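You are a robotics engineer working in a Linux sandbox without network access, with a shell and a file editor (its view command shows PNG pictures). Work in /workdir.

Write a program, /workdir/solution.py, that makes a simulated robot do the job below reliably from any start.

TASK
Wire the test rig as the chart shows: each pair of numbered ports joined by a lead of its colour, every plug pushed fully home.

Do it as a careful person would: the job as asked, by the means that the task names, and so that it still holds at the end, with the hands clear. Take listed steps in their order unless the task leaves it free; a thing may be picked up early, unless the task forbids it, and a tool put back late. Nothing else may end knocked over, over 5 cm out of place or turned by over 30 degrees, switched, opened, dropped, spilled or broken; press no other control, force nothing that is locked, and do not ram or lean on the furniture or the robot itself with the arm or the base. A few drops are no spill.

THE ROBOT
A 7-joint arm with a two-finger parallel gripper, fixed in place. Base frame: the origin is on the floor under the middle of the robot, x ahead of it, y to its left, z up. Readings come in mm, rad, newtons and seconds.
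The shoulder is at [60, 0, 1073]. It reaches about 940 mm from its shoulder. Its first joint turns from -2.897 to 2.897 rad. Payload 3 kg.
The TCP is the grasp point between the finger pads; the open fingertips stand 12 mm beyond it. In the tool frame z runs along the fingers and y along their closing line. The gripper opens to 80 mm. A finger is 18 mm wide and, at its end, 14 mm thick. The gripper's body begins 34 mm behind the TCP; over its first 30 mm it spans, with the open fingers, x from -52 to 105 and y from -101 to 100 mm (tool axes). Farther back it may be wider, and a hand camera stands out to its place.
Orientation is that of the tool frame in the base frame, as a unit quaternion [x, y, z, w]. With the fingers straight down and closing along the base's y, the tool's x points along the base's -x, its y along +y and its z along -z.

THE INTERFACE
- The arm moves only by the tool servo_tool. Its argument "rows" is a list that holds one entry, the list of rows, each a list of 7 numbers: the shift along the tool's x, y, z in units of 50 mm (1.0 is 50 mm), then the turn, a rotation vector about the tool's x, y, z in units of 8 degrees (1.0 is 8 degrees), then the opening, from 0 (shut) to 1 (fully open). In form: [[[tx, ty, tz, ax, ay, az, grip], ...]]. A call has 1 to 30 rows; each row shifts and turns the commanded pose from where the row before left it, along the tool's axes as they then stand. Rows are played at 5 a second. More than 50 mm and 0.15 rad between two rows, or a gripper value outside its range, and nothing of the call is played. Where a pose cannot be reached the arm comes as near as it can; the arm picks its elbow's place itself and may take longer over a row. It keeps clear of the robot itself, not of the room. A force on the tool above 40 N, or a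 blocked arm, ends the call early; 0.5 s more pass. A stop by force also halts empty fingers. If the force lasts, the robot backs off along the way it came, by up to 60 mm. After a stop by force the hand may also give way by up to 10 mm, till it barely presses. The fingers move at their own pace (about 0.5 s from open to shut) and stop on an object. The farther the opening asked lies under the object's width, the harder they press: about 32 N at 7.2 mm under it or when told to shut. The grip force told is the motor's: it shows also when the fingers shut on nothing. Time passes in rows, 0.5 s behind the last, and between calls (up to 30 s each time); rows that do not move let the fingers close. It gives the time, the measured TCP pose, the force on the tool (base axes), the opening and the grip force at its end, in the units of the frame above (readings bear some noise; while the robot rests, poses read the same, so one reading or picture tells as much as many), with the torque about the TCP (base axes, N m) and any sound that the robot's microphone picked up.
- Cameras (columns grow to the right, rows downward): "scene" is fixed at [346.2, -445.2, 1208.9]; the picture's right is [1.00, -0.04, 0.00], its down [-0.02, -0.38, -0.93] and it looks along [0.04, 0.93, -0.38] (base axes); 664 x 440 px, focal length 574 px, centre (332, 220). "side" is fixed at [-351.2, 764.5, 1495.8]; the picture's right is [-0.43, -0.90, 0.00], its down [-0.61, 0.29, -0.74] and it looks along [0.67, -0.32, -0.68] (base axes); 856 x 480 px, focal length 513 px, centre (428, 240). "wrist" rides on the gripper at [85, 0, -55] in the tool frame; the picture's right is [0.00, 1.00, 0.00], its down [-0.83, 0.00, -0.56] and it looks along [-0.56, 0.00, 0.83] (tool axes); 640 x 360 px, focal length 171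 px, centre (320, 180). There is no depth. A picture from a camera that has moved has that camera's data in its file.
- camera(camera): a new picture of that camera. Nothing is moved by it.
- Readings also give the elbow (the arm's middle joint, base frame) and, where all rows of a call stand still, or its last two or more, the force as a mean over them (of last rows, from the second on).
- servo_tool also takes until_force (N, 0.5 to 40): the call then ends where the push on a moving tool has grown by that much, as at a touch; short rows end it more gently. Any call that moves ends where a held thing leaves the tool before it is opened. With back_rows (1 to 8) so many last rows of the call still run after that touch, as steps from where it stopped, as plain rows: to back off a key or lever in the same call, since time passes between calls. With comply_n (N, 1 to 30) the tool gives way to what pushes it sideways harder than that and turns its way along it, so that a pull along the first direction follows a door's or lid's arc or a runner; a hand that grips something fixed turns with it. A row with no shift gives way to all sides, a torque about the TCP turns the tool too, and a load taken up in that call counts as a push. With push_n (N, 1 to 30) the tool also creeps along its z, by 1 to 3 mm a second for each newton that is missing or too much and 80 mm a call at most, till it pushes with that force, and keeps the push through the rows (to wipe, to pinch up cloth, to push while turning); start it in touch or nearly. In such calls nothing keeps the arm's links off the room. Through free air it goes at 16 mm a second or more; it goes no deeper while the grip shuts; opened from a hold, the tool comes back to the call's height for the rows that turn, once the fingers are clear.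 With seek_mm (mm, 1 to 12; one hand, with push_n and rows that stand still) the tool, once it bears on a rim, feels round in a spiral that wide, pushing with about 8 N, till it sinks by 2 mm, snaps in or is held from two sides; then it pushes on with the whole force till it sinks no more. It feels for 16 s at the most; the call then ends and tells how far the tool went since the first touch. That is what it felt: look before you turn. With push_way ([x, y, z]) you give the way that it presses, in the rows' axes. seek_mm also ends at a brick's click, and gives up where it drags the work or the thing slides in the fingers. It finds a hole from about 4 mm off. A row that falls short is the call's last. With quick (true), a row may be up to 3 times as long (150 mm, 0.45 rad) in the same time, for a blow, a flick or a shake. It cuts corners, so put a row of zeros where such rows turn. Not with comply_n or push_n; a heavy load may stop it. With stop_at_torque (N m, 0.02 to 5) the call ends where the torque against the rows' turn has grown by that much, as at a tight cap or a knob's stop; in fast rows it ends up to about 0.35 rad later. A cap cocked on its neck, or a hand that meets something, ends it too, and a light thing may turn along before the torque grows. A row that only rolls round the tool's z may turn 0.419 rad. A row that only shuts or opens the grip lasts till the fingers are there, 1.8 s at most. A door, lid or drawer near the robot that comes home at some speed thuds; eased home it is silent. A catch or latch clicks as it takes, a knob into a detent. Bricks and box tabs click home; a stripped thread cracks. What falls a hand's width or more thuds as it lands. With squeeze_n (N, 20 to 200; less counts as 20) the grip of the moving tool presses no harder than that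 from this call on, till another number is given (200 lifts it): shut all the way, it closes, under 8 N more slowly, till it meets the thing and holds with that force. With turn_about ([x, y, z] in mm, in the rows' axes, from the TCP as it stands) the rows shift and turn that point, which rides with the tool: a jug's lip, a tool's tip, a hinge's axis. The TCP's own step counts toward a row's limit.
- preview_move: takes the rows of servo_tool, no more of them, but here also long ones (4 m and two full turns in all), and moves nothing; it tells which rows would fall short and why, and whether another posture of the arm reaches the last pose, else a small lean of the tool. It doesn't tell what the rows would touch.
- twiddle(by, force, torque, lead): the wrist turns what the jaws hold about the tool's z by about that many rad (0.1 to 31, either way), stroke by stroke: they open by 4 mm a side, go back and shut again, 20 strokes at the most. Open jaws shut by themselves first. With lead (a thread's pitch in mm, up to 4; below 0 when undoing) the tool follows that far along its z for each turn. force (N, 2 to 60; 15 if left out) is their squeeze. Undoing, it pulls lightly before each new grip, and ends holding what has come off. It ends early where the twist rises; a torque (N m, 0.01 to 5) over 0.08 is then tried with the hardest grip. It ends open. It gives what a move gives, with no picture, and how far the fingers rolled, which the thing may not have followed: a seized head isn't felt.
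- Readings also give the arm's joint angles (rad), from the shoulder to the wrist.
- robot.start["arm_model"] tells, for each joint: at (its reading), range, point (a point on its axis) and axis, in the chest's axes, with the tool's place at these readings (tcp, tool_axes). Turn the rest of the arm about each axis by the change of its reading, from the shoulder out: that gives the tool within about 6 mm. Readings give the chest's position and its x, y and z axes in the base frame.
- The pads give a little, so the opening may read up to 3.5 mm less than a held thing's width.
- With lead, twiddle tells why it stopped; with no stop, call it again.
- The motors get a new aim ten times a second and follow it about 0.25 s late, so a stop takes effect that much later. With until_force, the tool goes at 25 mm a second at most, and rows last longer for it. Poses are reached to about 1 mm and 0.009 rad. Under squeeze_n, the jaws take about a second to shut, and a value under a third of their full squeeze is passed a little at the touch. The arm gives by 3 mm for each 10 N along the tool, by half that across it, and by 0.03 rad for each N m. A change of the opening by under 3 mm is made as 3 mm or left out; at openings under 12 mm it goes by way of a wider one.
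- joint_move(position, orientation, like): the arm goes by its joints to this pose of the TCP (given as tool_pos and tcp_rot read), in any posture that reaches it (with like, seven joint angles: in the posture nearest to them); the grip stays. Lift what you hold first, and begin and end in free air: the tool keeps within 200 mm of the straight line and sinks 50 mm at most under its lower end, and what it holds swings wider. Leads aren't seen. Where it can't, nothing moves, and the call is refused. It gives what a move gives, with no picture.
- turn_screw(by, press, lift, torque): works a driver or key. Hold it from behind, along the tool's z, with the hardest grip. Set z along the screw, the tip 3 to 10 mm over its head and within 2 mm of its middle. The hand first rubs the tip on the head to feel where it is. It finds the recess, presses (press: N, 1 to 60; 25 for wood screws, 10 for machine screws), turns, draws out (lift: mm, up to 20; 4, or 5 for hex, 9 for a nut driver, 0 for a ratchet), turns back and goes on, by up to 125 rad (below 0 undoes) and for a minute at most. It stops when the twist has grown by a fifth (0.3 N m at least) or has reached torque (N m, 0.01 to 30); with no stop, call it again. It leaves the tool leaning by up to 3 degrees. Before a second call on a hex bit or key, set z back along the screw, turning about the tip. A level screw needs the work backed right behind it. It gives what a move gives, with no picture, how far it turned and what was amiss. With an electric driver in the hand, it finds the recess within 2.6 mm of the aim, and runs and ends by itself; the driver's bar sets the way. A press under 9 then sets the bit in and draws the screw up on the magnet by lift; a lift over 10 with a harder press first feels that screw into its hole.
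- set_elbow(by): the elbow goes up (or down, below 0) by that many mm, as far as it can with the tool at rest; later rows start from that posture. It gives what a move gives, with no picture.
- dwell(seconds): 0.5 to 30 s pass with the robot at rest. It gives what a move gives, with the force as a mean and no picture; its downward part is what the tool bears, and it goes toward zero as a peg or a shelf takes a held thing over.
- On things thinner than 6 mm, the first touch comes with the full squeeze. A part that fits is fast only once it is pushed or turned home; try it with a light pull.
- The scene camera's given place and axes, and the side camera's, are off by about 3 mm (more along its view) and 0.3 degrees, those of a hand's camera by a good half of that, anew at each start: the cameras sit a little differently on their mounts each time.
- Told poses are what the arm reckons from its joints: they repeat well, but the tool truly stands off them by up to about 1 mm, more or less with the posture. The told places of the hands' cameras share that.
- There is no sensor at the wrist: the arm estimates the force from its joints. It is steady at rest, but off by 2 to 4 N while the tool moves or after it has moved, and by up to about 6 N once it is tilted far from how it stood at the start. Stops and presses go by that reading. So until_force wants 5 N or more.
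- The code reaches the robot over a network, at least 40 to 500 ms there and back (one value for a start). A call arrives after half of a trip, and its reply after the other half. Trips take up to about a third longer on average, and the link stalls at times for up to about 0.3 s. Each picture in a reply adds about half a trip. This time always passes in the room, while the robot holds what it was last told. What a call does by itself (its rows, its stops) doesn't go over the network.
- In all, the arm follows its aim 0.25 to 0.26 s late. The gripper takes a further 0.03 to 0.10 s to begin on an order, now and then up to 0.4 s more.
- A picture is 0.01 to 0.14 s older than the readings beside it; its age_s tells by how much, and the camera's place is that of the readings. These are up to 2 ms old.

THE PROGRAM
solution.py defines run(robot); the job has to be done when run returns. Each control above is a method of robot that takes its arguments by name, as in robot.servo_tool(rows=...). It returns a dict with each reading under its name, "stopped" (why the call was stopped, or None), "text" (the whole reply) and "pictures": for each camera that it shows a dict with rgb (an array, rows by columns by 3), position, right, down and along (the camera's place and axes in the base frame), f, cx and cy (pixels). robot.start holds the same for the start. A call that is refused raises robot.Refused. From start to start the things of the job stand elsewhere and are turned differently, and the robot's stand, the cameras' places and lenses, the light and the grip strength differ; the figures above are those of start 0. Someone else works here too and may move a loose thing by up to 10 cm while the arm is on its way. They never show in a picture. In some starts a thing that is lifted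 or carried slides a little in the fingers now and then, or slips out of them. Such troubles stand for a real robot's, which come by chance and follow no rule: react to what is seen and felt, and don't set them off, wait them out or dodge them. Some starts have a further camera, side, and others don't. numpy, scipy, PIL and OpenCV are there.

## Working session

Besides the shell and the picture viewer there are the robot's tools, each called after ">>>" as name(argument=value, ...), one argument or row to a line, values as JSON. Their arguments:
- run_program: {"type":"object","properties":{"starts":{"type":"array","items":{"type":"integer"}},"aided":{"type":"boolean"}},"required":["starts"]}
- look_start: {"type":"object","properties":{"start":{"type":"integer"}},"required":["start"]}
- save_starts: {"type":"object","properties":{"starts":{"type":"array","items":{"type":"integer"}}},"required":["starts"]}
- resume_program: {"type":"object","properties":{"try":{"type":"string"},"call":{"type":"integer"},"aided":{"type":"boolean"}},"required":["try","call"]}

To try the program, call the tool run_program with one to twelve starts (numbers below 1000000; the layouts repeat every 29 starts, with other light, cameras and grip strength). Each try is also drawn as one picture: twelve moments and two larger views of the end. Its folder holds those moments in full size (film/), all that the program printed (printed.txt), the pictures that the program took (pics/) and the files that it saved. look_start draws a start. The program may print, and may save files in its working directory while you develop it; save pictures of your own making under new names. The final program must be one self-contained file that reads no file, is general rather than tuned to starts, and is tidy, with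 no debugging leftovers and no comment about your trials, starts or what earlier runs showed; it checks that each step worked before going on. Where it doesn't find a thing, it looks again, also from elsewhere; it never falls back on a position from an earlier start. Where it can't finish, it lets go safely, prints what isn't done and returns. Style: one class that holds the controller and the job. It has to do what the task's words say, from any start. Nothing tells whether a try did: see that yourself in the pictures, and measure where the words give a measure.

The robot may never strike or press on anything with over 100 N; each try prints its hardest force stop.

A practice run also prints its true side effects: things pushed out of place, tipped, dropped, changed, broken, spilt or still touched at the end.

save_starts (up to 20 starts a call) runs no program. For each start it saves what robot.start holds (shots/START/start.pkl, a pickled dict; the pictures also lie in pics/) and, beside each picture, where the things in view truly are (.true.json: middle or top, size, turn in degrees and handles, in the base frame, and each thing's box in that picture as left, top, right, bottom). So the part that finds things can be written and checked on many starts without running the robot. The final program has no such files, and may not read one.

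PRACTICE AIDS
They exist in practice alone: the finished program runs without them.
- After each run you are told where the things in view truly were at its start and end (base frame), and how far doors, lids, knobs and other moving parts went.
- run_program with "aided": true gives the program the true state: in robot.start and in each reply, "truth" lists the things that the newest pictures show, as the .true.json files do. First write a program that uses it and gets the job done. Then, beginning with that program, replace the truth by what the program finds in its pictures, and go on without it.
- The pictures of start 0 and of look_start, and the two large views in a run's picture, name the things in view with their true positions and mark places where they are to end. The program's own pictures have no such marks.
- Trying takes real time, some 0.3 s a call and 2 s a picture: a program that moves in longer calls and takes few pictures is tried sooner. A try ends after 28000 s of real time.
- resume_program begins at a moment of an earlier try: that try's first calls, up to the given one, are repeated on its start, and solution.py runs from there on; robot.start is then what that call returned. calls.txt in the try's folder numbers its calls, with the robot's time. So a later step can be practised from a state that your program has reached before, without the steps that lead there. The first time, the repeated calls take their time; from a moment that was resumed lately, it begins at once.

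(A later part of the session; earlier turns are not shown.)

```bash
                matches.append((seen, found[miss[seen].argmin(1)] if len(seen) else found[:0]))

            def misfit(x):
                self.place_rig(x[:4])
                errors = [(self.ring_pixels(self.corrected(view, x[4:]))[seen] - found[:, :2]).ravel()
                          for view, (seen, found) in zip(views, matches)]
                return np.concatenate(errors + [x[4:] / [5, 5, 7, 0.006, 0.006, 0.006]])

            fit = least_squares(misfit, np.r_[self.rig, self.mount], loss="soft_l1", f_scale=0.5, x_scale="jac")
            self.place_rig(fit.x[:4])
            self.mount = fit.x[4:]
        votes = np.zeros((len(PORTS), len(COLOURS)))
        for seen, found in matches:
            votes[seen, found[:, 2].astype(int)] += 1
        self.port_colours = votes.argmax(1)
        return votes.sum(1)

    def find_rig(self):
        """Look round, first where the fixed camera points, then measure the rig from close by."""
        scene = self.view_of(self.robot.start["pictures"]["scene"])
        target = on_level(scene, scene["centre"], USUAL_BENCH_Z + 60)
        self.opening = 0.0
        for radius, height in ((400, 1010), (450, 1050), (340, 1010)):
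            for turn in (0.1, -0.3, 0.5, -0.7, 0.9):
                bearing = np.clip(np.arctan2(target[1], target[0]) + turn, -2.0, 2.0)
                self.move(radius * heading(bearing) + height * UP, bearing, -0.15)
                rig = self.match_ports(self.look())
                if rig is not None and self.measure_rig(rig):
                    return True
        return False

    def measure_rig(self, rig):
        self.place_rig(rig)
        self.move(self.spot(0, 110, 160), self.facing, -0.25)
        views = [self.look()]
        if np.count_nonzero(self.fit_rig(views)) < 10:
            return False
        for along, out, height, turn, pitch in ((-110, 80, 80, -0.6, 0), (-70, 10, 110, 0, 0.35), (-30, 80, 70, 0, 0),
                                                (70, 10, 110, 0, 0.35), (110, 80, 80, 0.6, 0)):
            self.move(self.spot(along, out, height), self.facing + turn, pitch)
            views.append(self.look())
        sightings = self.fit_rig(views)
        log("rig", self.rig[:3], float(np.degrees(self.facing)), self.mount[:3], np.degrees(self.mount[3:]), sightings, self.port_colours)  #dbg
        if LOG: np.save("cal.npy", np.r_[self.rig, self.mount, self.port_colours])  #dbg
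        return sightings.min() >= 1 and sightings.sum() >= 35

    def chart_pairs(self, view):
        """The pairs of ports on the chart, if it has one wire to each port in that port's colour."""
        for least in (12, 9, 16, 7, 21):
            wires = chart_wires(view, least)
            if len(wires) * 2 == len(PORTS):
                ends = np.array(wires)[:, :2]
                ports = np.argsort(np.argsort(-ends.ravel())).reshape(-1, 2)
                if (self.port_colours[ports] == np.array(wires)[:, 2:]).all():
                    return sorted(tuple(sorted(pair)) for pair in ports.tolist())
        return []

    def read_chart(self):
        """Read the chart from several places till two readings agree."""
        readings = []
        for along, out, height, pitch in ((30, -40, 275, -0.35), (-20, -30, 265, -0.4), (70, -50, 290, -0.35),
                                          (-70, -50, 290, -0.35), (0, 10, 270, -0.45), (0, -70, 300, -0.3),
                                          (110, -20, 260, -0.45), (-110, -20, 260, -0.45)):
            self.rise(150)
            self.move(self.spot(along, out, height), self.facing, pitch)
            pairs = self.chart_pairs(self.look())
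            log("chart", self.looks, pairs)  #dbg
            if pairs and pairs in readings:
                break
            readings.append(pairs)
        self.pairs = pairs or max(readings, key=len)
        return bool(self.pairs)

    def obstacle_height(self, points):
        """The height above the bench, at points, of the rig, the plugs in it and the chart behind."""
        along, out = np.moveaxis(self.place(points), -1, 0)
        height = np.where((np.abs(along) < 257) & (out < 4) & (out > -62), 6.0, 0.0)
        for port in self.plugged:
            height[(np.abs(along - PORTS[port]) < 6) & (out < 34) & (out > 0)] = 32
        height[(np.abs(along) < 232) & (out < 2) & (out > -58)] = 50
        height[np.hypot(np.abs(along) - 200, out + 49) < 13] = 61
        return np.maximum(height, np.where(np.abs(along) < 280, -2.2 * (out + 62), 0))

    def lowest_grasp(self, pose):
        """How low above the bench the TCP can go at this plug, and the roll that it takes."""
        underside = np.r_[grid([-22, 0, 22], np.linspace(-101, 101, 51), [34]),
                          grid([-105, -85, -65], [-18, 18], [38]), grid([52], [-30, 30], [50]),
                          grid([-9, 9], [-25, -18, -11, 11, 18, 25], [-12.3]), grid([-10, 10], [-36, 36], [16])]
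        options = []
        for roll in (0.0, 0.03, -0.03, 0.06, -0.06):
            points = underside @ hand_axes((pose[3], 0, roll)).T
            low = (self.obstacle_height(pose[:3] + points) + 1.0 - points[:, 2]).max()
            options.append((max(low, pose[2] - self.bench + GRIP_DEPTH), abs(roll), roll))
        return min(options)[::2]

    # --------------------------------------------------------------- the leads

    def plugs_in(self, view, near=None, radius=0.0):
        """The loose plugs in a view (within radius of near), as dicts of colour, pose and scores."""
        level, eye = self.bench + PLUG_RADIUS, view["origin"]
        ground = on_level(view, np.stack(np.meshgrid(*map(np.arange, view["free"].shape[::-1])), -1), level)
        along, out = np.moveaxis(self.place(ground), -1, 0)
        slant = np.linalg.norm(ground[..., :2] - eye[:2], axis=-1) / (eye[2] - level)
        usable = ((slant < 1.35) & (np.abs(along) < 570) & (out < self.edge + 5) & (out > -150)
                  & ((out > 4) | (np.abs(along) > 240)) & ndi.binary_erosion(view["free"], iterations=6))
        if near is not None:
            usable &= np.linalg.norm(ground[..., :2] - near[:2], axis=-1) < radius
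        for port in self.plugged:
            body = on_level(view, project(view, on_axis(self.home_pose(port), [-10, 0, 10])), level)
            usable &= np.linalg.norm(ground[:, :, None] - body, axis=-1).min(-1) > 11
        scale = pixels_per_mm(view, ground)
        yaws = np.arange(24) * np.pi / 12
        found = []
        for colour, mask in enumerate(view["mask"]):
            width = cv2.distanceTransform((mask > 0.5).astype(np.uint8), cv2.DIST_L2, 5) / scale * usable
            peaks = zip(*np.nonzero((width > 4.2) & (width < 16) & (width == ndi.maximum_filter(width, 3))))
            seeds = []
            for peak in sorted(peaks, key=lambda peak: -width[peak]):
                if all(np.linalg.norm(ground[peak] - ground[seed]) > 9 for seed in seeds):
                    seeds.append(peak)
            for seed in seeds[:60]:
                shifts = grid(range(-3, 4), range(-3, 4)) * 2.2 * scale[seed]
                scores = np.array([shape_score(view, colour, np.r_[ground[seed], yaw, 0], shifts) for yaw in yaws])
                if scores.max() < 0.4:
                    continue
                best = scores.max(1).argmax()
                opposite = (best + np.array([11, 12, 13])) % 24
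                for turn in (best, opposite[scores[opposite].max(1).argmax()]):
                    middle = on_level(view, seed[::-1] + shifts[scores[turn].argmax()], level)
                    pose = fit_plug([view], colour, np.r_[middle, yaws[turn], 0], (5, 5, 0.3, 0.3, 0.02))
                    shape = shape_score(view, colour, pose)[0]
                    score = shape + pin_score(view, pose)
                    if shape > 0.45 and score > 0.6:
                        found.append(dict(colour=colour, pose=pose, view=view, shape=shape, score=score,
                                          rank=score - 0.12 * slant[seed]))
        return best_plugs(found)

    def bench_map(self, views):
        """The bench from above, each cell taken from the nearest view that shows it."""
        places = np.stack(np.meshgrid(*map(np.arange, MAP_SIZE), indexing="ij"), -1) + MAP_CORNER
        points = self.spot(places[..., 0], places[..., 1], 3.0)
        nearest = np.full(MAP_SIZE, np.inf)
        mask, rgb = np.zeros((len(COLOURS), *MAP_SIZE), np.float32), np.zeros((*MAP_SIZE, 3), np.uint8)
        for view in views:
            pixels = project(view, points).astype(np.float32)
            distance = np.linalg.norm(points - view["origin"], axis=-1)
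            better = ((cv2.remap(view["free"], pixels, None, cv2.INTER_LINEAR) > 0.99) & (distance < nearest)
                      & (distance < 2.0 * (view["origin"][2] - self.bench)))
            nearest[better] = distance[better]
            rgb[better] = cv2.remap(view["rgb"], pixels, None, cv2.INTER_LINEAR)[better]
            for colour, seen in enumerate(view["mask"]):
                mask[colour][better] = cv2.remap(seen, pixels, None, cv2.INTER_LINEAR)[better]
        return dict(mask=mask, rgb=rgb, seen=np.isfinite(nearest))

    def front_edge(self, bench):
        """How far out the bench reaches: to where its colour, or the sight of it, ends."""
        rows = np.median(bench["rgb"][200:-200].astype(float), axis=0)[60 - MAP_CORNER[1]:]
        tint = (rows + 1) / (rows + 1).sum(1, keepdims=True)
        other = np.abs(tint - np.median(tint[:120], axis=0)).sum(1) > 0.06
        other[:120], other[-1] = False, True
        return 60.0 + other.argmax()

    def cord_end(self, view, pose):
        """Where a plug's cord shows to begin on the map, and the way from the cord into the plug."""
        return self.place(on_level(view, project(view, on_axis(pose, TAIL)), self.bench + 3)), self.map_way(pose[3])

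    def survey(self):
        """Look over the whole bench: its map, its loose plugs and which of them share a lead."""
        stops = np.array([-330, -110, 110, 330]) * (1 if self.place(self.aim)[0] < 0 else -1)
        self.rise()
        self.opening = 0.0
        views = [self.look_down(along, 205, 245, 0.4) for along in stops]
        self.raise_elbow()
        self.map = self.bench_map(views)
        self.edge = self.front_edge(self.map)
        self.loose = best_plugs([plug for view in views for plug in self.plugs_in(view)])
        ends = [self.cord_end(plug["view"], plug["pose"]) for plug in self.loose]
        links = []
        for index, plug in enumerate(self.loose):
            plug["mate"], plug["path"] = None, np.zeros((0, 2))
            others = [other for other in range(index) if self.loose[other]["colour"] == plug["colour"]
                      and np.linalg.norm(ends[other][0] - ends[index][0]) < CORD + 20]
            if others:
                traced = follow_cord(self.map, plug["colour"], ends[index][0], ends[index][1] + np.pi,
                                     [ends[other] for other in others])
                links += [(cost, index, other, path) for other, (cost, path) in zip(others, traced)]
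        for cost, one, other, path in sorted(links, key=lambda link: link[0]):
            one, other = self.loose[one], self.loose[other]
            if cost < 18 and one["mate"] is None and other["mate"] is None:
                one.update(mate=other, path=path)
                other.update(mate=one, path=path[::-1])
                one["cost"] = other["cost"] = cost  #dbg
        log("survey", self.looks, self.reply["t"], "edge", self.edge, "loose", len(self.loose), [(COLOURS[p["colour"]][0], *self.place(p["pose"][:3]).round().astype(int).tolist(), round(float(p["score"]), 2), round(float(p.get("cost", -1)), 1), 4 * len(p["path"])) for p in self.loose])  #dbg
        if LOG: dbg_map(self, self.map, self.loose, [p["path"] for p in self.loose])  #dbg
        return views

    def clutter(self, view, pose, xs, ys):
        """The share of the bench at xs, and ys to both sides of a plug, that leads cover."""
        local = grid(xs, np.r_[ys, -ys], [0])
        points = on_plug(np.r_[pose[:2], self.bench + 3, pose[3], 0], local)
        pixels = project(view, points)
        body = cv2.convexHull(project(view, on_plug(pose, SKIN)).astype(np.float32))
        beside = np.array([cv2.pointPolygonTest(body, tuple(pixel), True) < -1.5 for pixel in pixels.tolist()])
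        return (sample(view["mask"].max(0), pixels) * beside).mean()

    def grasp_cost(self, plug):
        """How unpromising a plug is: hemmed in, badly seen, hard to get at or missed before."""
        view, pose = plug["view"], plug["pose"]
        return (14 * self.clutter(view, pose, np.arange(-11, 12, 2), np.arange(8, 27, 2))
                + 14 * self.clutter(view, pose, np.arange(-55, 33, 2), np.arange(11, 28, 2))
                + 8 * max(1.0 - plug["score"], 0)
                + min(2.5 * (self.lowest_grasp(pose)[0] - PLUG_RADIUS - GRIP_DEPTH), 20)
                + 1.5 * sum(np.linalg.norm(pose[:2] - place[:2]) < 15 for place in self.mishaps))

    def choose(self, pairs):
        """The plug to take next and its pair of ports; a wired lead shouldn't bury loose ones."""
        options = []
        for plug in self.loose:
            mate = plug["mate"]
            others = [other for other in self.loose if other is not plug and other is not mate]
            cost = self.grasp_cost(plug) + (2.0 if mate is None else 0.4 * min(self.grasp_cost(mate), 4))
            cost += 0.5 * self.buried(plug)
            for pair in pairs:
                if self.port_colours[pair[0]] != plug["colour"]:
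                    continue
                left, right = PORTS[list(pair)]
                reach = 32 + (CORD - (right - left)) / 2 + 40
                outside = [max(left - 20 - along, along - right - 20, out - reach)
                           for along, out in (self.place(other["pose"][:3]) for other in others)]
                buries = np.clip(1 - np.array(outside) / 35, 0, 1).sum()
                way = abs(self.place(plug["pose"][:3])[0] - (left + right) / 2)
                options.append((cost + 0.6 * buries + way / 600, plug, pair))
        log("options", [(round(float(o[0]), 1), *self.place(o[1]["pose"][:3]).round().astype(int).tolist(), o[2]) for o in sorted(options, key=lambda o: o[0])[:4]])  #dbg
        return min(options, key=lambda option: option[0])[1:] if options else (None, None)

    def buried(self, plug):
        """A count of the places where leads of other colours lie across this plug's cord."""
        cells = cell(plug["path"])
        over = np.delete(self.map["mask"], plug["colour"], 0).max(0)[cells] > self.map["mask"][plug["colour"]][cells] + 0.1
        return ndi.label(over)[1] if len(over) else 0

    def room(self, without):
        """For each cell of the map, the distance to anything but free bench and the given lead."""
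        taken = (self.map["mask"].max(0) > 0.4).astype(np.uint8)
        if without is not None and without["mate"] is not None:
            tips = [self.place(on_axis(end["pose"], FRONT)) for end in (without, without["mate"])]
            line = np.rint(np.vstack([tips[0], without["path"], tips[1]]) - MAP_CORNER).astype(np.int32)
            cv2.polylines(taken, [line[:, ::-1].copy()], False, 0, 22)
        taken = cv2.morphologyEx(taken, cv2.MORPH_OPEN, np.ones((2, 2), np.uint8))
        taken[~self.map["seen"]] = 1
        taken[:, :40 - MAP_CORNER[1]] = taken[:, int(self.edge) - 20 - MAP_CORNER[1]:] = 1
        return cv2.distanceTransform(1 - taken, cv2.DIST_L2, 5)

    def plan_landing(self, plug, pair):
        """The port to serve first, and the free place where the lead's far plug is to come down."""
        room = self.room(plug)
        places = grid(np.arange(-420, 421, 10), np.arange(100, self.edge - 60, 10))
        options = []
        for port in pair:
            distance = np.linalg.norm(places - [PORTS[port], 45], axis=1)
            worth = np.minimum(room[cell(places)], 75) - 0.12 * np.abs(distance - 225) - 1000 * (distance > 255)
            options.append((worth.max(), port, places[worth.argmax()]))
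        log("landing", *max(options, key=lambda option: option[0]))  #dbg
        return max(options, key=lambda option: option[0])[1:]

    def find_mate(self, port, expected):
        """The loose plug at the far end of the lead in this port, which should lie near expected."""
        colour = self.port_colours[port]
        self.rise()
        self.opening = 80.0
        for lean, out, height in ((0.25, 195, 230), (0.0, 230, 290), (0.6, 170, 260)):
            view = self.look_down(PORTS[port] + lean * (expected[0] - PORTS[port]), out, height, 0.25)
            plugs = [plug for plug in self.plugs_in(view, self.ports[port], CORD + 65) if plug["colour"] == colour]
            start, way = self.cord_end(view, self.home_pose(port))
            bench = self.bench_map([view])
            traced = follow_cord(bench, colour, start, way + np.pi, [self.cord_end(view, plug["pose"]) for plug in plugs])
            for plug, (cost, _) in zip(plugs, traced):
                unmoved = any(old["mate"] is not None and np.linalg.norm(old["pose"][:2] - plug["pose"][:2]) < 5
                              and abs(wrap(old["pose"][3] - plug["pose"][3])) < 0.2 for old in self.loose)
                astray = np.linalg.norm(self.place(plug["pose"][:3]) - expected)
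                plug["doubt"] = cost + 8 * unmoved + min(astray / 20, 6) + 10 * max(1 - plug["score"], 0)
            log("mate", self.looks, expected, [(*self.place(p["pose"][:3]).round().astype(int).tolist(), round(float(p["score"]), 2), round(float(c), 1), round(float(p["doubt"]), 1)) for p, (c, _) in zip(plugs, traced)])  #dbg
            if LOG: dbg_map(self, bench, plugs, [min(traced, key=lambda t: t[0])[1]] if traced else [])  #dbg
            plugs.sort(key=lambda plug: plug["doubt"])
            if plugs and plugs[0]["doubt"] < min([22] + [plug["doubt"] - 4 for plug in plugs[1:]]):
                return plugs[0]
        return None

    # ---------------------------------------------------------------- handling

    def pick(self, plug):
        """Look at a plug from two sides and take it by its body, pin forward."""
        colour, pose = plug["colour"], plug["pose"]
        self.rise()
        self.opening = 30.0
        left = heading(pose[3] + np.pi / 2)
        aside = 65 * left * (1 if left @ (self.spot(0, 200, 0) - pose[:3]) > 0 else -1)
        views = []
        for offset in (aside, 0.0):
            above = np.r_[pose[:2], self.bench + CLEAR_HEIGHT]
            self.move(above + 25 * heading(pose[3]) + offset, self.reachable_yaw(pose) if not views else None)
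            views.append(self.look())
            seen = [other["pose"] for other in self.plugs_in(views[-1], pose, 32)
                    if other["colour"] == colour and np.linalg.norm(other["pose"][:2] - pose[:2]) < 16]
            if not seen:
                log("pick: not there", self.looks)  #dbg
                return False
            before, pose = pose, min(seen, key=lambda other: np.linalg.norm(other[:2] - pose[:2]))
            if abs(wrap(pose[3] - before[3])) > 0.6:
                log("pick: turned", self.looks)  #dbg
                return False
        pose = np.r_[(pose[:3] + before[:3]) / 2, pose[3:]]
        pose = max((fit_plug(views, colour, pose + [0, 0, lift, 0, 0], (6, 6, 6, 0.3, 0.2)) for lift in (0, 5)),
                   key=lambda fit: sum(shape_score(view, colour, fit)[0] for view in views))
        pose[2] = max(pose[2] - 0.7, self.bench + PLUG_RADIUS)
        hemmed = self.clutter(views[-1], pose, np.arange(-11, 12, 1), np.arange(7, 27, 1))
        height, roll = self.lowest_grasp(pose)
        log("pick", self.looks, self.reply["t"], COLOURS[colour], self.place(pose[:3]), "h", pose[2] - self.bench, "yaw", float(np.degrees(self.angles[0] - self.facing)), "rise", float(np.degrees(pose[4])), "shape", np.array([shape_score(v, colour, pose)[0] for v in views]), "hemmed", hemmed, "tcp", height, roll)  #dbg
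        if height > pose[2] - self.bench + GRIP_DEPTH + 2.5:
            return False
        self.opening = 19.0 if hemmed > 0.03 else 22.0
        yaw = self.angles[0] + wrap(pose[3] - self.angles[0])
        target = np.r_[pose[:2], self.bench + height]
        if not self.follow([(target + rise * UP, (yaw, 0, roll)) for rise in (50, 18)], step=16):
            return False
        if not self.move(target, yaw, 0, roll, step=5, until_force=7):
            log("  touched at", self.position[2] - self.bench)  #dbg
            if self.position[2] > target[2] + 4:
                return False
        self.grip(0.0)
        log("  grip", self.reply["opening"], self.reply["grasp_force"], (self.position - target) @ self.hand, self.reply["force"], self.reply["joint angles"])  #dbg
        return self.shift(25 * UP, step=10) and self.holds_plug()

    def lay_out(self, port, landing):
        """Lift the lead clear, set its far plug down at landing and lay the cord toward the port."""
        along, out = self.place(self.aim)
        top = self.spot(np.clip(along, -300, 300), np.clip(out, 130, self.edge - 110), HANG_HEIGHT)
        yaw = self.angles[0]
        above = self.spot(landing[0], landing[1] - 40, HANG_HEIGHT)
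        level = (self.facing, 0, 0)
        return (self.follow([(top, (yaw, 0, 0)), (above, level)], step=24) and self.holds_plug()
                and self.follow([(above - 55 * UP, level), (self.spot(PORTS[port], 40, 90), level)], step=18))

    def held_pose(self, colour):
        """The pose of the plug in the fingers, in the hand's axes; None if none is seen there."""
        view = self.look()
        view.update(origin=(view["origin"] - self.position) @ self.hand, axes=self.hand.T @ view["axes"])

        def beyond_pads(local):
            return (local[:, 0] < -10) | (np.abs(local[:, 1]) < 4.2)

        guesses = [np.array([x, 0, -GRIP_DEPTH + z, 0, rise])
                   for x, z, rise in grid([-5, 0, 5], [-2, 0, 2, 4], np.radians(np.arange(-30, 31, 6)))]
        shifts = grid([-2, 0, 2], [0])
        guess = max(guesses, key=lambda pose: shape_score(view, colour, pose, shifts).max() - (pose[0] / 22) ** 2)
        pose = fit_plug([view], colour, guess, (1.5, 1.5, 2.0, 0.003, 0.15), beyond_pads)
        shape = shape_score(view, colour, pose)[0]
        log("  held", self.looks, pose[:3], float(np.degrees(pose[4])), "shape", shape, "guess", guess[[0, 2]], float(np.degrees(guess[4])), "opening", self.reply["opening"])  #dbg
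        return pose if shape > 0.55 else None

    def insert(self, port):
        """Bring the held plug to the port, feel it in and press it home. True if it's left there."""
        colour = self.port_colours[port]
        for attempt in range(3):
            if not (self.move(self.spot(PORTS[port], 36, 90), self.facing, step=22) and self.holds_plug()):
                return False
            held = self.held_pose(colour)
            if held is None or not -0.33 < held[4] < 0.22 or not -6 < held[0] < 9:
                return False
            angles = (self.facing, held[4], 0.0)
            tip = on_axis(held, TIP)
            usual = np.median(self.entry_errors[-5:], axis=0) if self.entry_errors else 0.0
            start = self.ports[port] - 5 * self.inward - hand_axes(angles) @ tip + usual
            if not (self.follow([(start + 30 * UP, angles), (start, angles)], step=12) and self.holds_plug()):
                self.rise()
                continue
            if np.linalg.norm(self.position - start) > 0.8:
                self.follow([(start, angles)])
            t0, p0 = self.reply["t"], self.position - start  #dbg
            self.push(seek_mm=4 + attempt)
            error = self.position + self.hand @ tip - self.ports[port]
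            depth = error @ self.inward
            log("  seek", port + 1, "start", p0 @ self.hand, "err", error @ hand_axes((self.facing, 0, 0)), "dt", self.reply["t"] - t0, "ang", np.degrees(self.angles - angles), (self.reply["stopped"] or "none")[17:45], self.reply["opening"])  #dbg
            if depth > 6 and self.holds_plug():
                self.entry_errors.append(error - depth * self.inward)
                self.press_and_release()
                return self.settle(port)
            self.shift(-(max(depth, 0) + 7) * self.inward, step=4)
            self.rise()
        return False

    def push(self, **options):
        way = self.inward @ hand_axes(self.angles) @ FINGERS_DOWN
        self.note(self.robot.servo_tool(rows=[[[0.0] * 7] * 5], push_n=30, push_way=way.tolist(), **options))
        self.believe(1.0)

    def press_and_release(self):
        """Press the plug in the fingers firmly on into its port, then let go of it."""
        p0 = self.position  #dbg
        if self.shift(6.5 * self.inward, step=1.5, until_force=30):
            log("  press: no stop", self.reply["force"])  #dbg
            self.shift((self.position - self.aim) @ self.inward * self.inward)
        log("  press", (self.position - p0) @ self.hand, np.array(self.reply["force"]) @ self.hand, (self.reply["stopped"] or "none")[17:60])  #dbg
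        self.grip(18.0)
        self.rise()

    def standing_out(self, view, port):
        """How far the plug in a port stands out of it; None if there is no plug in it."""
        colour, home = self.port_colours[port], self.home_pose(port)
        view = dict(view, origin=(view["origin"] - home[:3]) @ plug_axes(home), axes=plug_axes(home).T @ view["axes"])
        guesses = [np.array([-x, 0, 0, 0, 0.0]) for x in range(0, 13, 2)]
        guess = max(guesses, key=lambda pose: shape_score(view, colour, pose)[0] + pose[0] / 100)
        pose = fit_plug([view], colour, guess, (4, 1.5, 0.1, 0.02, 0.005), lambda local: local[:, 0] < 2)
        shape = shape_score(view, colour, pose)[0]
        log("  port", port + 1, self.looks, pose[:3], "shape", shape)  #dbg
        return -pose[0] if shape > 0.4 and abs(pose[1]) < 3 else None

    def settle(self, port):
        """See that a port's plug is home, and press it again if not. False if the port is empty."""
        for _ in range(3):
            gap = self.standing_out(self.look_down(PORTS[port], 62, 152, 0.3), port)
            if gap is None:
                self.plugged.discard(port)
                return False
            self.plugged.add(port)
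            if gap < 1.8:
                break
            self.opening = 18.0
            grasp = self.spot(PORTS[port], FRONT + gap + 1, PORT_HEIGHT + GRIP_DEPTH - 1)
            self.move(grasp + 25 * UP, self.facing)
            self.move(grasp, step=5, until_force=8)
            self.grip(0.0)
            self.push()
            self.press_and_release()
        return True

    def put_down(self):
        """Lay what the fingers hold on the freest part of the bench nearby."""
        if self.opening == 0 and self.reply["opening"] > 2:
            places = grid(np.arange(-400, 401, 10), np.arange(90, self.edge - 60, 10))
            distance = np.linalg.norm(places - self.place(self.aim), axis=1)
            worth = np.minimum(self.room(None)[cell(places)], 45) - 0.15 * np.abs(distance - 60)
            for port in self.half_wired():
                worth -= 1000 * (np.linalg.norm(places - [PORTS[port], 32], axis=1) > CORD - 60)
            place = places[worth.argmax()]
            log("put down", place, self.reply["opening"])  #dbg
            self.rise()
            self.move(self.spot(*place, CLEAR_HEIGHT), step=20)
            self.move(self.spot(*place, 35), step=15)
            self.move(self.spot(*place, 17), step=5, until_force=6)
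        self.grip(26.0)
        self.rise()
        return self.place(self.aim)

    # ----------------------------------------------------------------- the job

    def half_wired(self):
        return [port for pair in self.pairs for port in pair if set(pair) & self.plugged == {port}]

    def open_pairs(self):
        return [pair for pair in self.pairs if not set(pair) <= self.plugged]

    def begin_lead(self):
        """Put one plug of a new lead into a port. Gives the place meant for its other plug."""
        self.survey()
        plug, pair = self.choose(self.open_pairs())
        if plug is None:
            return None
        port, landing = self.plan_landing(plug, pair)
        self.loose = [other for other in self.loose if other is not plug and other is not plug["mate"]]
        if not (self.pick(plug) and self.lay_out(port, landing) and self.insert(port)):
            log("FAILED first", port + 1)  #dbg
            self.mishaps.append(plug["pose"])
            self.put_down()
        return landing

    def finish_lead(self, first, expected):
        """Put the loose plug of the lead in port first into that port's partner."""
        port = sum(next(pair for pair in self.pairs if first in pair)) - first
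        plug = self.find_mate(first, expected)
        if plug is None:
            log("FAILED mate", first + 1)  #dbg
            return expected
        if not (self.pick(plug) and self.rise() and self.insert(port)):
            log("FAILED second", port + 1)  #dbg
            return self.put_down()
        return expected

    def check_ports(self):
        """Look along the row of ports and see to every plug that doesn't look fully home."""
        self.rise()
        self.opening = 18.0
        doubtful = []
        for group in np.array_split(np.arange(len(PORTS)), 5):
            view = self.look_down(PORTS[group].mean(), 62, 152, 0.3)
            gaps = {port: self.standing_out(view, port) for port in group.tolist() if port in self.plugged}
            doubtful += [port for port, gap in gaps.items() if gap is None or gap > 1.8]
        for port in doubtful:
            self.settle(port)

    def work(self):
        if not self.find_rig():
            return "the rig was not found"
        if not self.read_chart():
            return "the chart could not be read"
        expected = None
        for _ in range(30):
            if self.half_wired():
                expected = self.finish_lead(self.half_wired()[0], expected)
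            elif self.open_pairs():
                expected = self.begin_lead()
            if not self.open_pairs():
                self.check_ports()
                if not self.open_pairs():
                    break
        self.rise()
        self.move(self.spot(0, 170, 260), self.facing)
        self.look()  #dbg
        log("END", self.reply["t"], self.open_pairs())  #dbg
        return ", ".join(f"{a + 1}-{b + 1} not joined" for a, b in self.open_pairs())


def dbg_map(w, bench, plugs, paths):  #dbg
    im = np.ascontiguousarray(bench["rgb"].transpose(1, 0, 2))  #dbg
    for path in paths:  #dbg
        for q in path[::2] - MAP_CORNER: cv2.circle(im, (int(q[0]), int(q[1])), 0, (255, 255, 255), 1)  #dbg
    for p in plugs:  #dbg
        a, b = (w.place(on_axis(p["pose"], [0, TIP])) - MAP_CORNER).astype(int).tolist()  #dbg
        cv2.line(im, a, b, (255, 255, 0), 1); cv2.circle(im, a, 2, (0, 0, 0), -1)  #dbg
    cv2.imwrite(f"map{w.looks:03d}.jpg", im[60:560, 50:1150, ::-1])  #dbg
def run(robot):
    global LOG  #dbg
    LOG = open("log.txt", "w")  #dbg
    left = Wiring(robot).work()
    print(f"Not done: {left}." if left else "The rig is wired.")
E
cat > t3.py <<'E'
from dev import *
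import main as m, sys
class W(m.Wiring):
    def __init__(s): s.mount=np.zeros(6);s.plugged=set();s.looks=0;s.mishaps=[];s.edge=400
def view(w,f):
    v=w.view_of(pic(f));v['free']=np.ones(v['rgb'].shape[:2],np.float32);return v
if __name__=='__main__':
  for s in [0,2,4,6,9,12,14,19]:
    w=W();w.port_colours=np.array([0,0,0,2,1,0,2,2,0,1,2,0,0,0])
    v=view(w,wr(f'005_start{s}')[3])
    print(s,[len(m.chart_wires(v,l)) for l in (7,9,12,16,21)],w.chart_pairs(v))
E
python3 t3.py
```

```text
0 [8, 8, 8, 7, 7] [(0, 5), (1, 2), (3, 6), (4, 9), (7, 10), (8, 13), (11, 12)]
2 [8, 7, 7, 6, 5] []
4 [9, 9, 9, 7, 7] [(0, 5), (1, 2), (3, 6), (4, 9), (7, 10), (8, 13), (11, 12)]
6 [7, 7, 7, 6, 5] [(0, 5), (1, 2), (3, 6), (4, 9), (7, 10), (8, 13), (11, 12)]
9 [4, 4, 4, 7, 5] []
12 [7, 7, 7, 6, 4] [(0, 5), (1, 2), (3, 6), (4, 9), (7, 10), (8, 13), (11, 12)]
14 [7, 9, 7, 7, 5] [(0, 5), (1, 2), (3, 6), (4, 9), (7, 10), (8, 13), (11, 12)]
19 [7, 6, 5, 6, 6] [(0, 5), (1, 2), (3, 6), (4, 9), (7, 10), (8, 13), (11, 12)]
```

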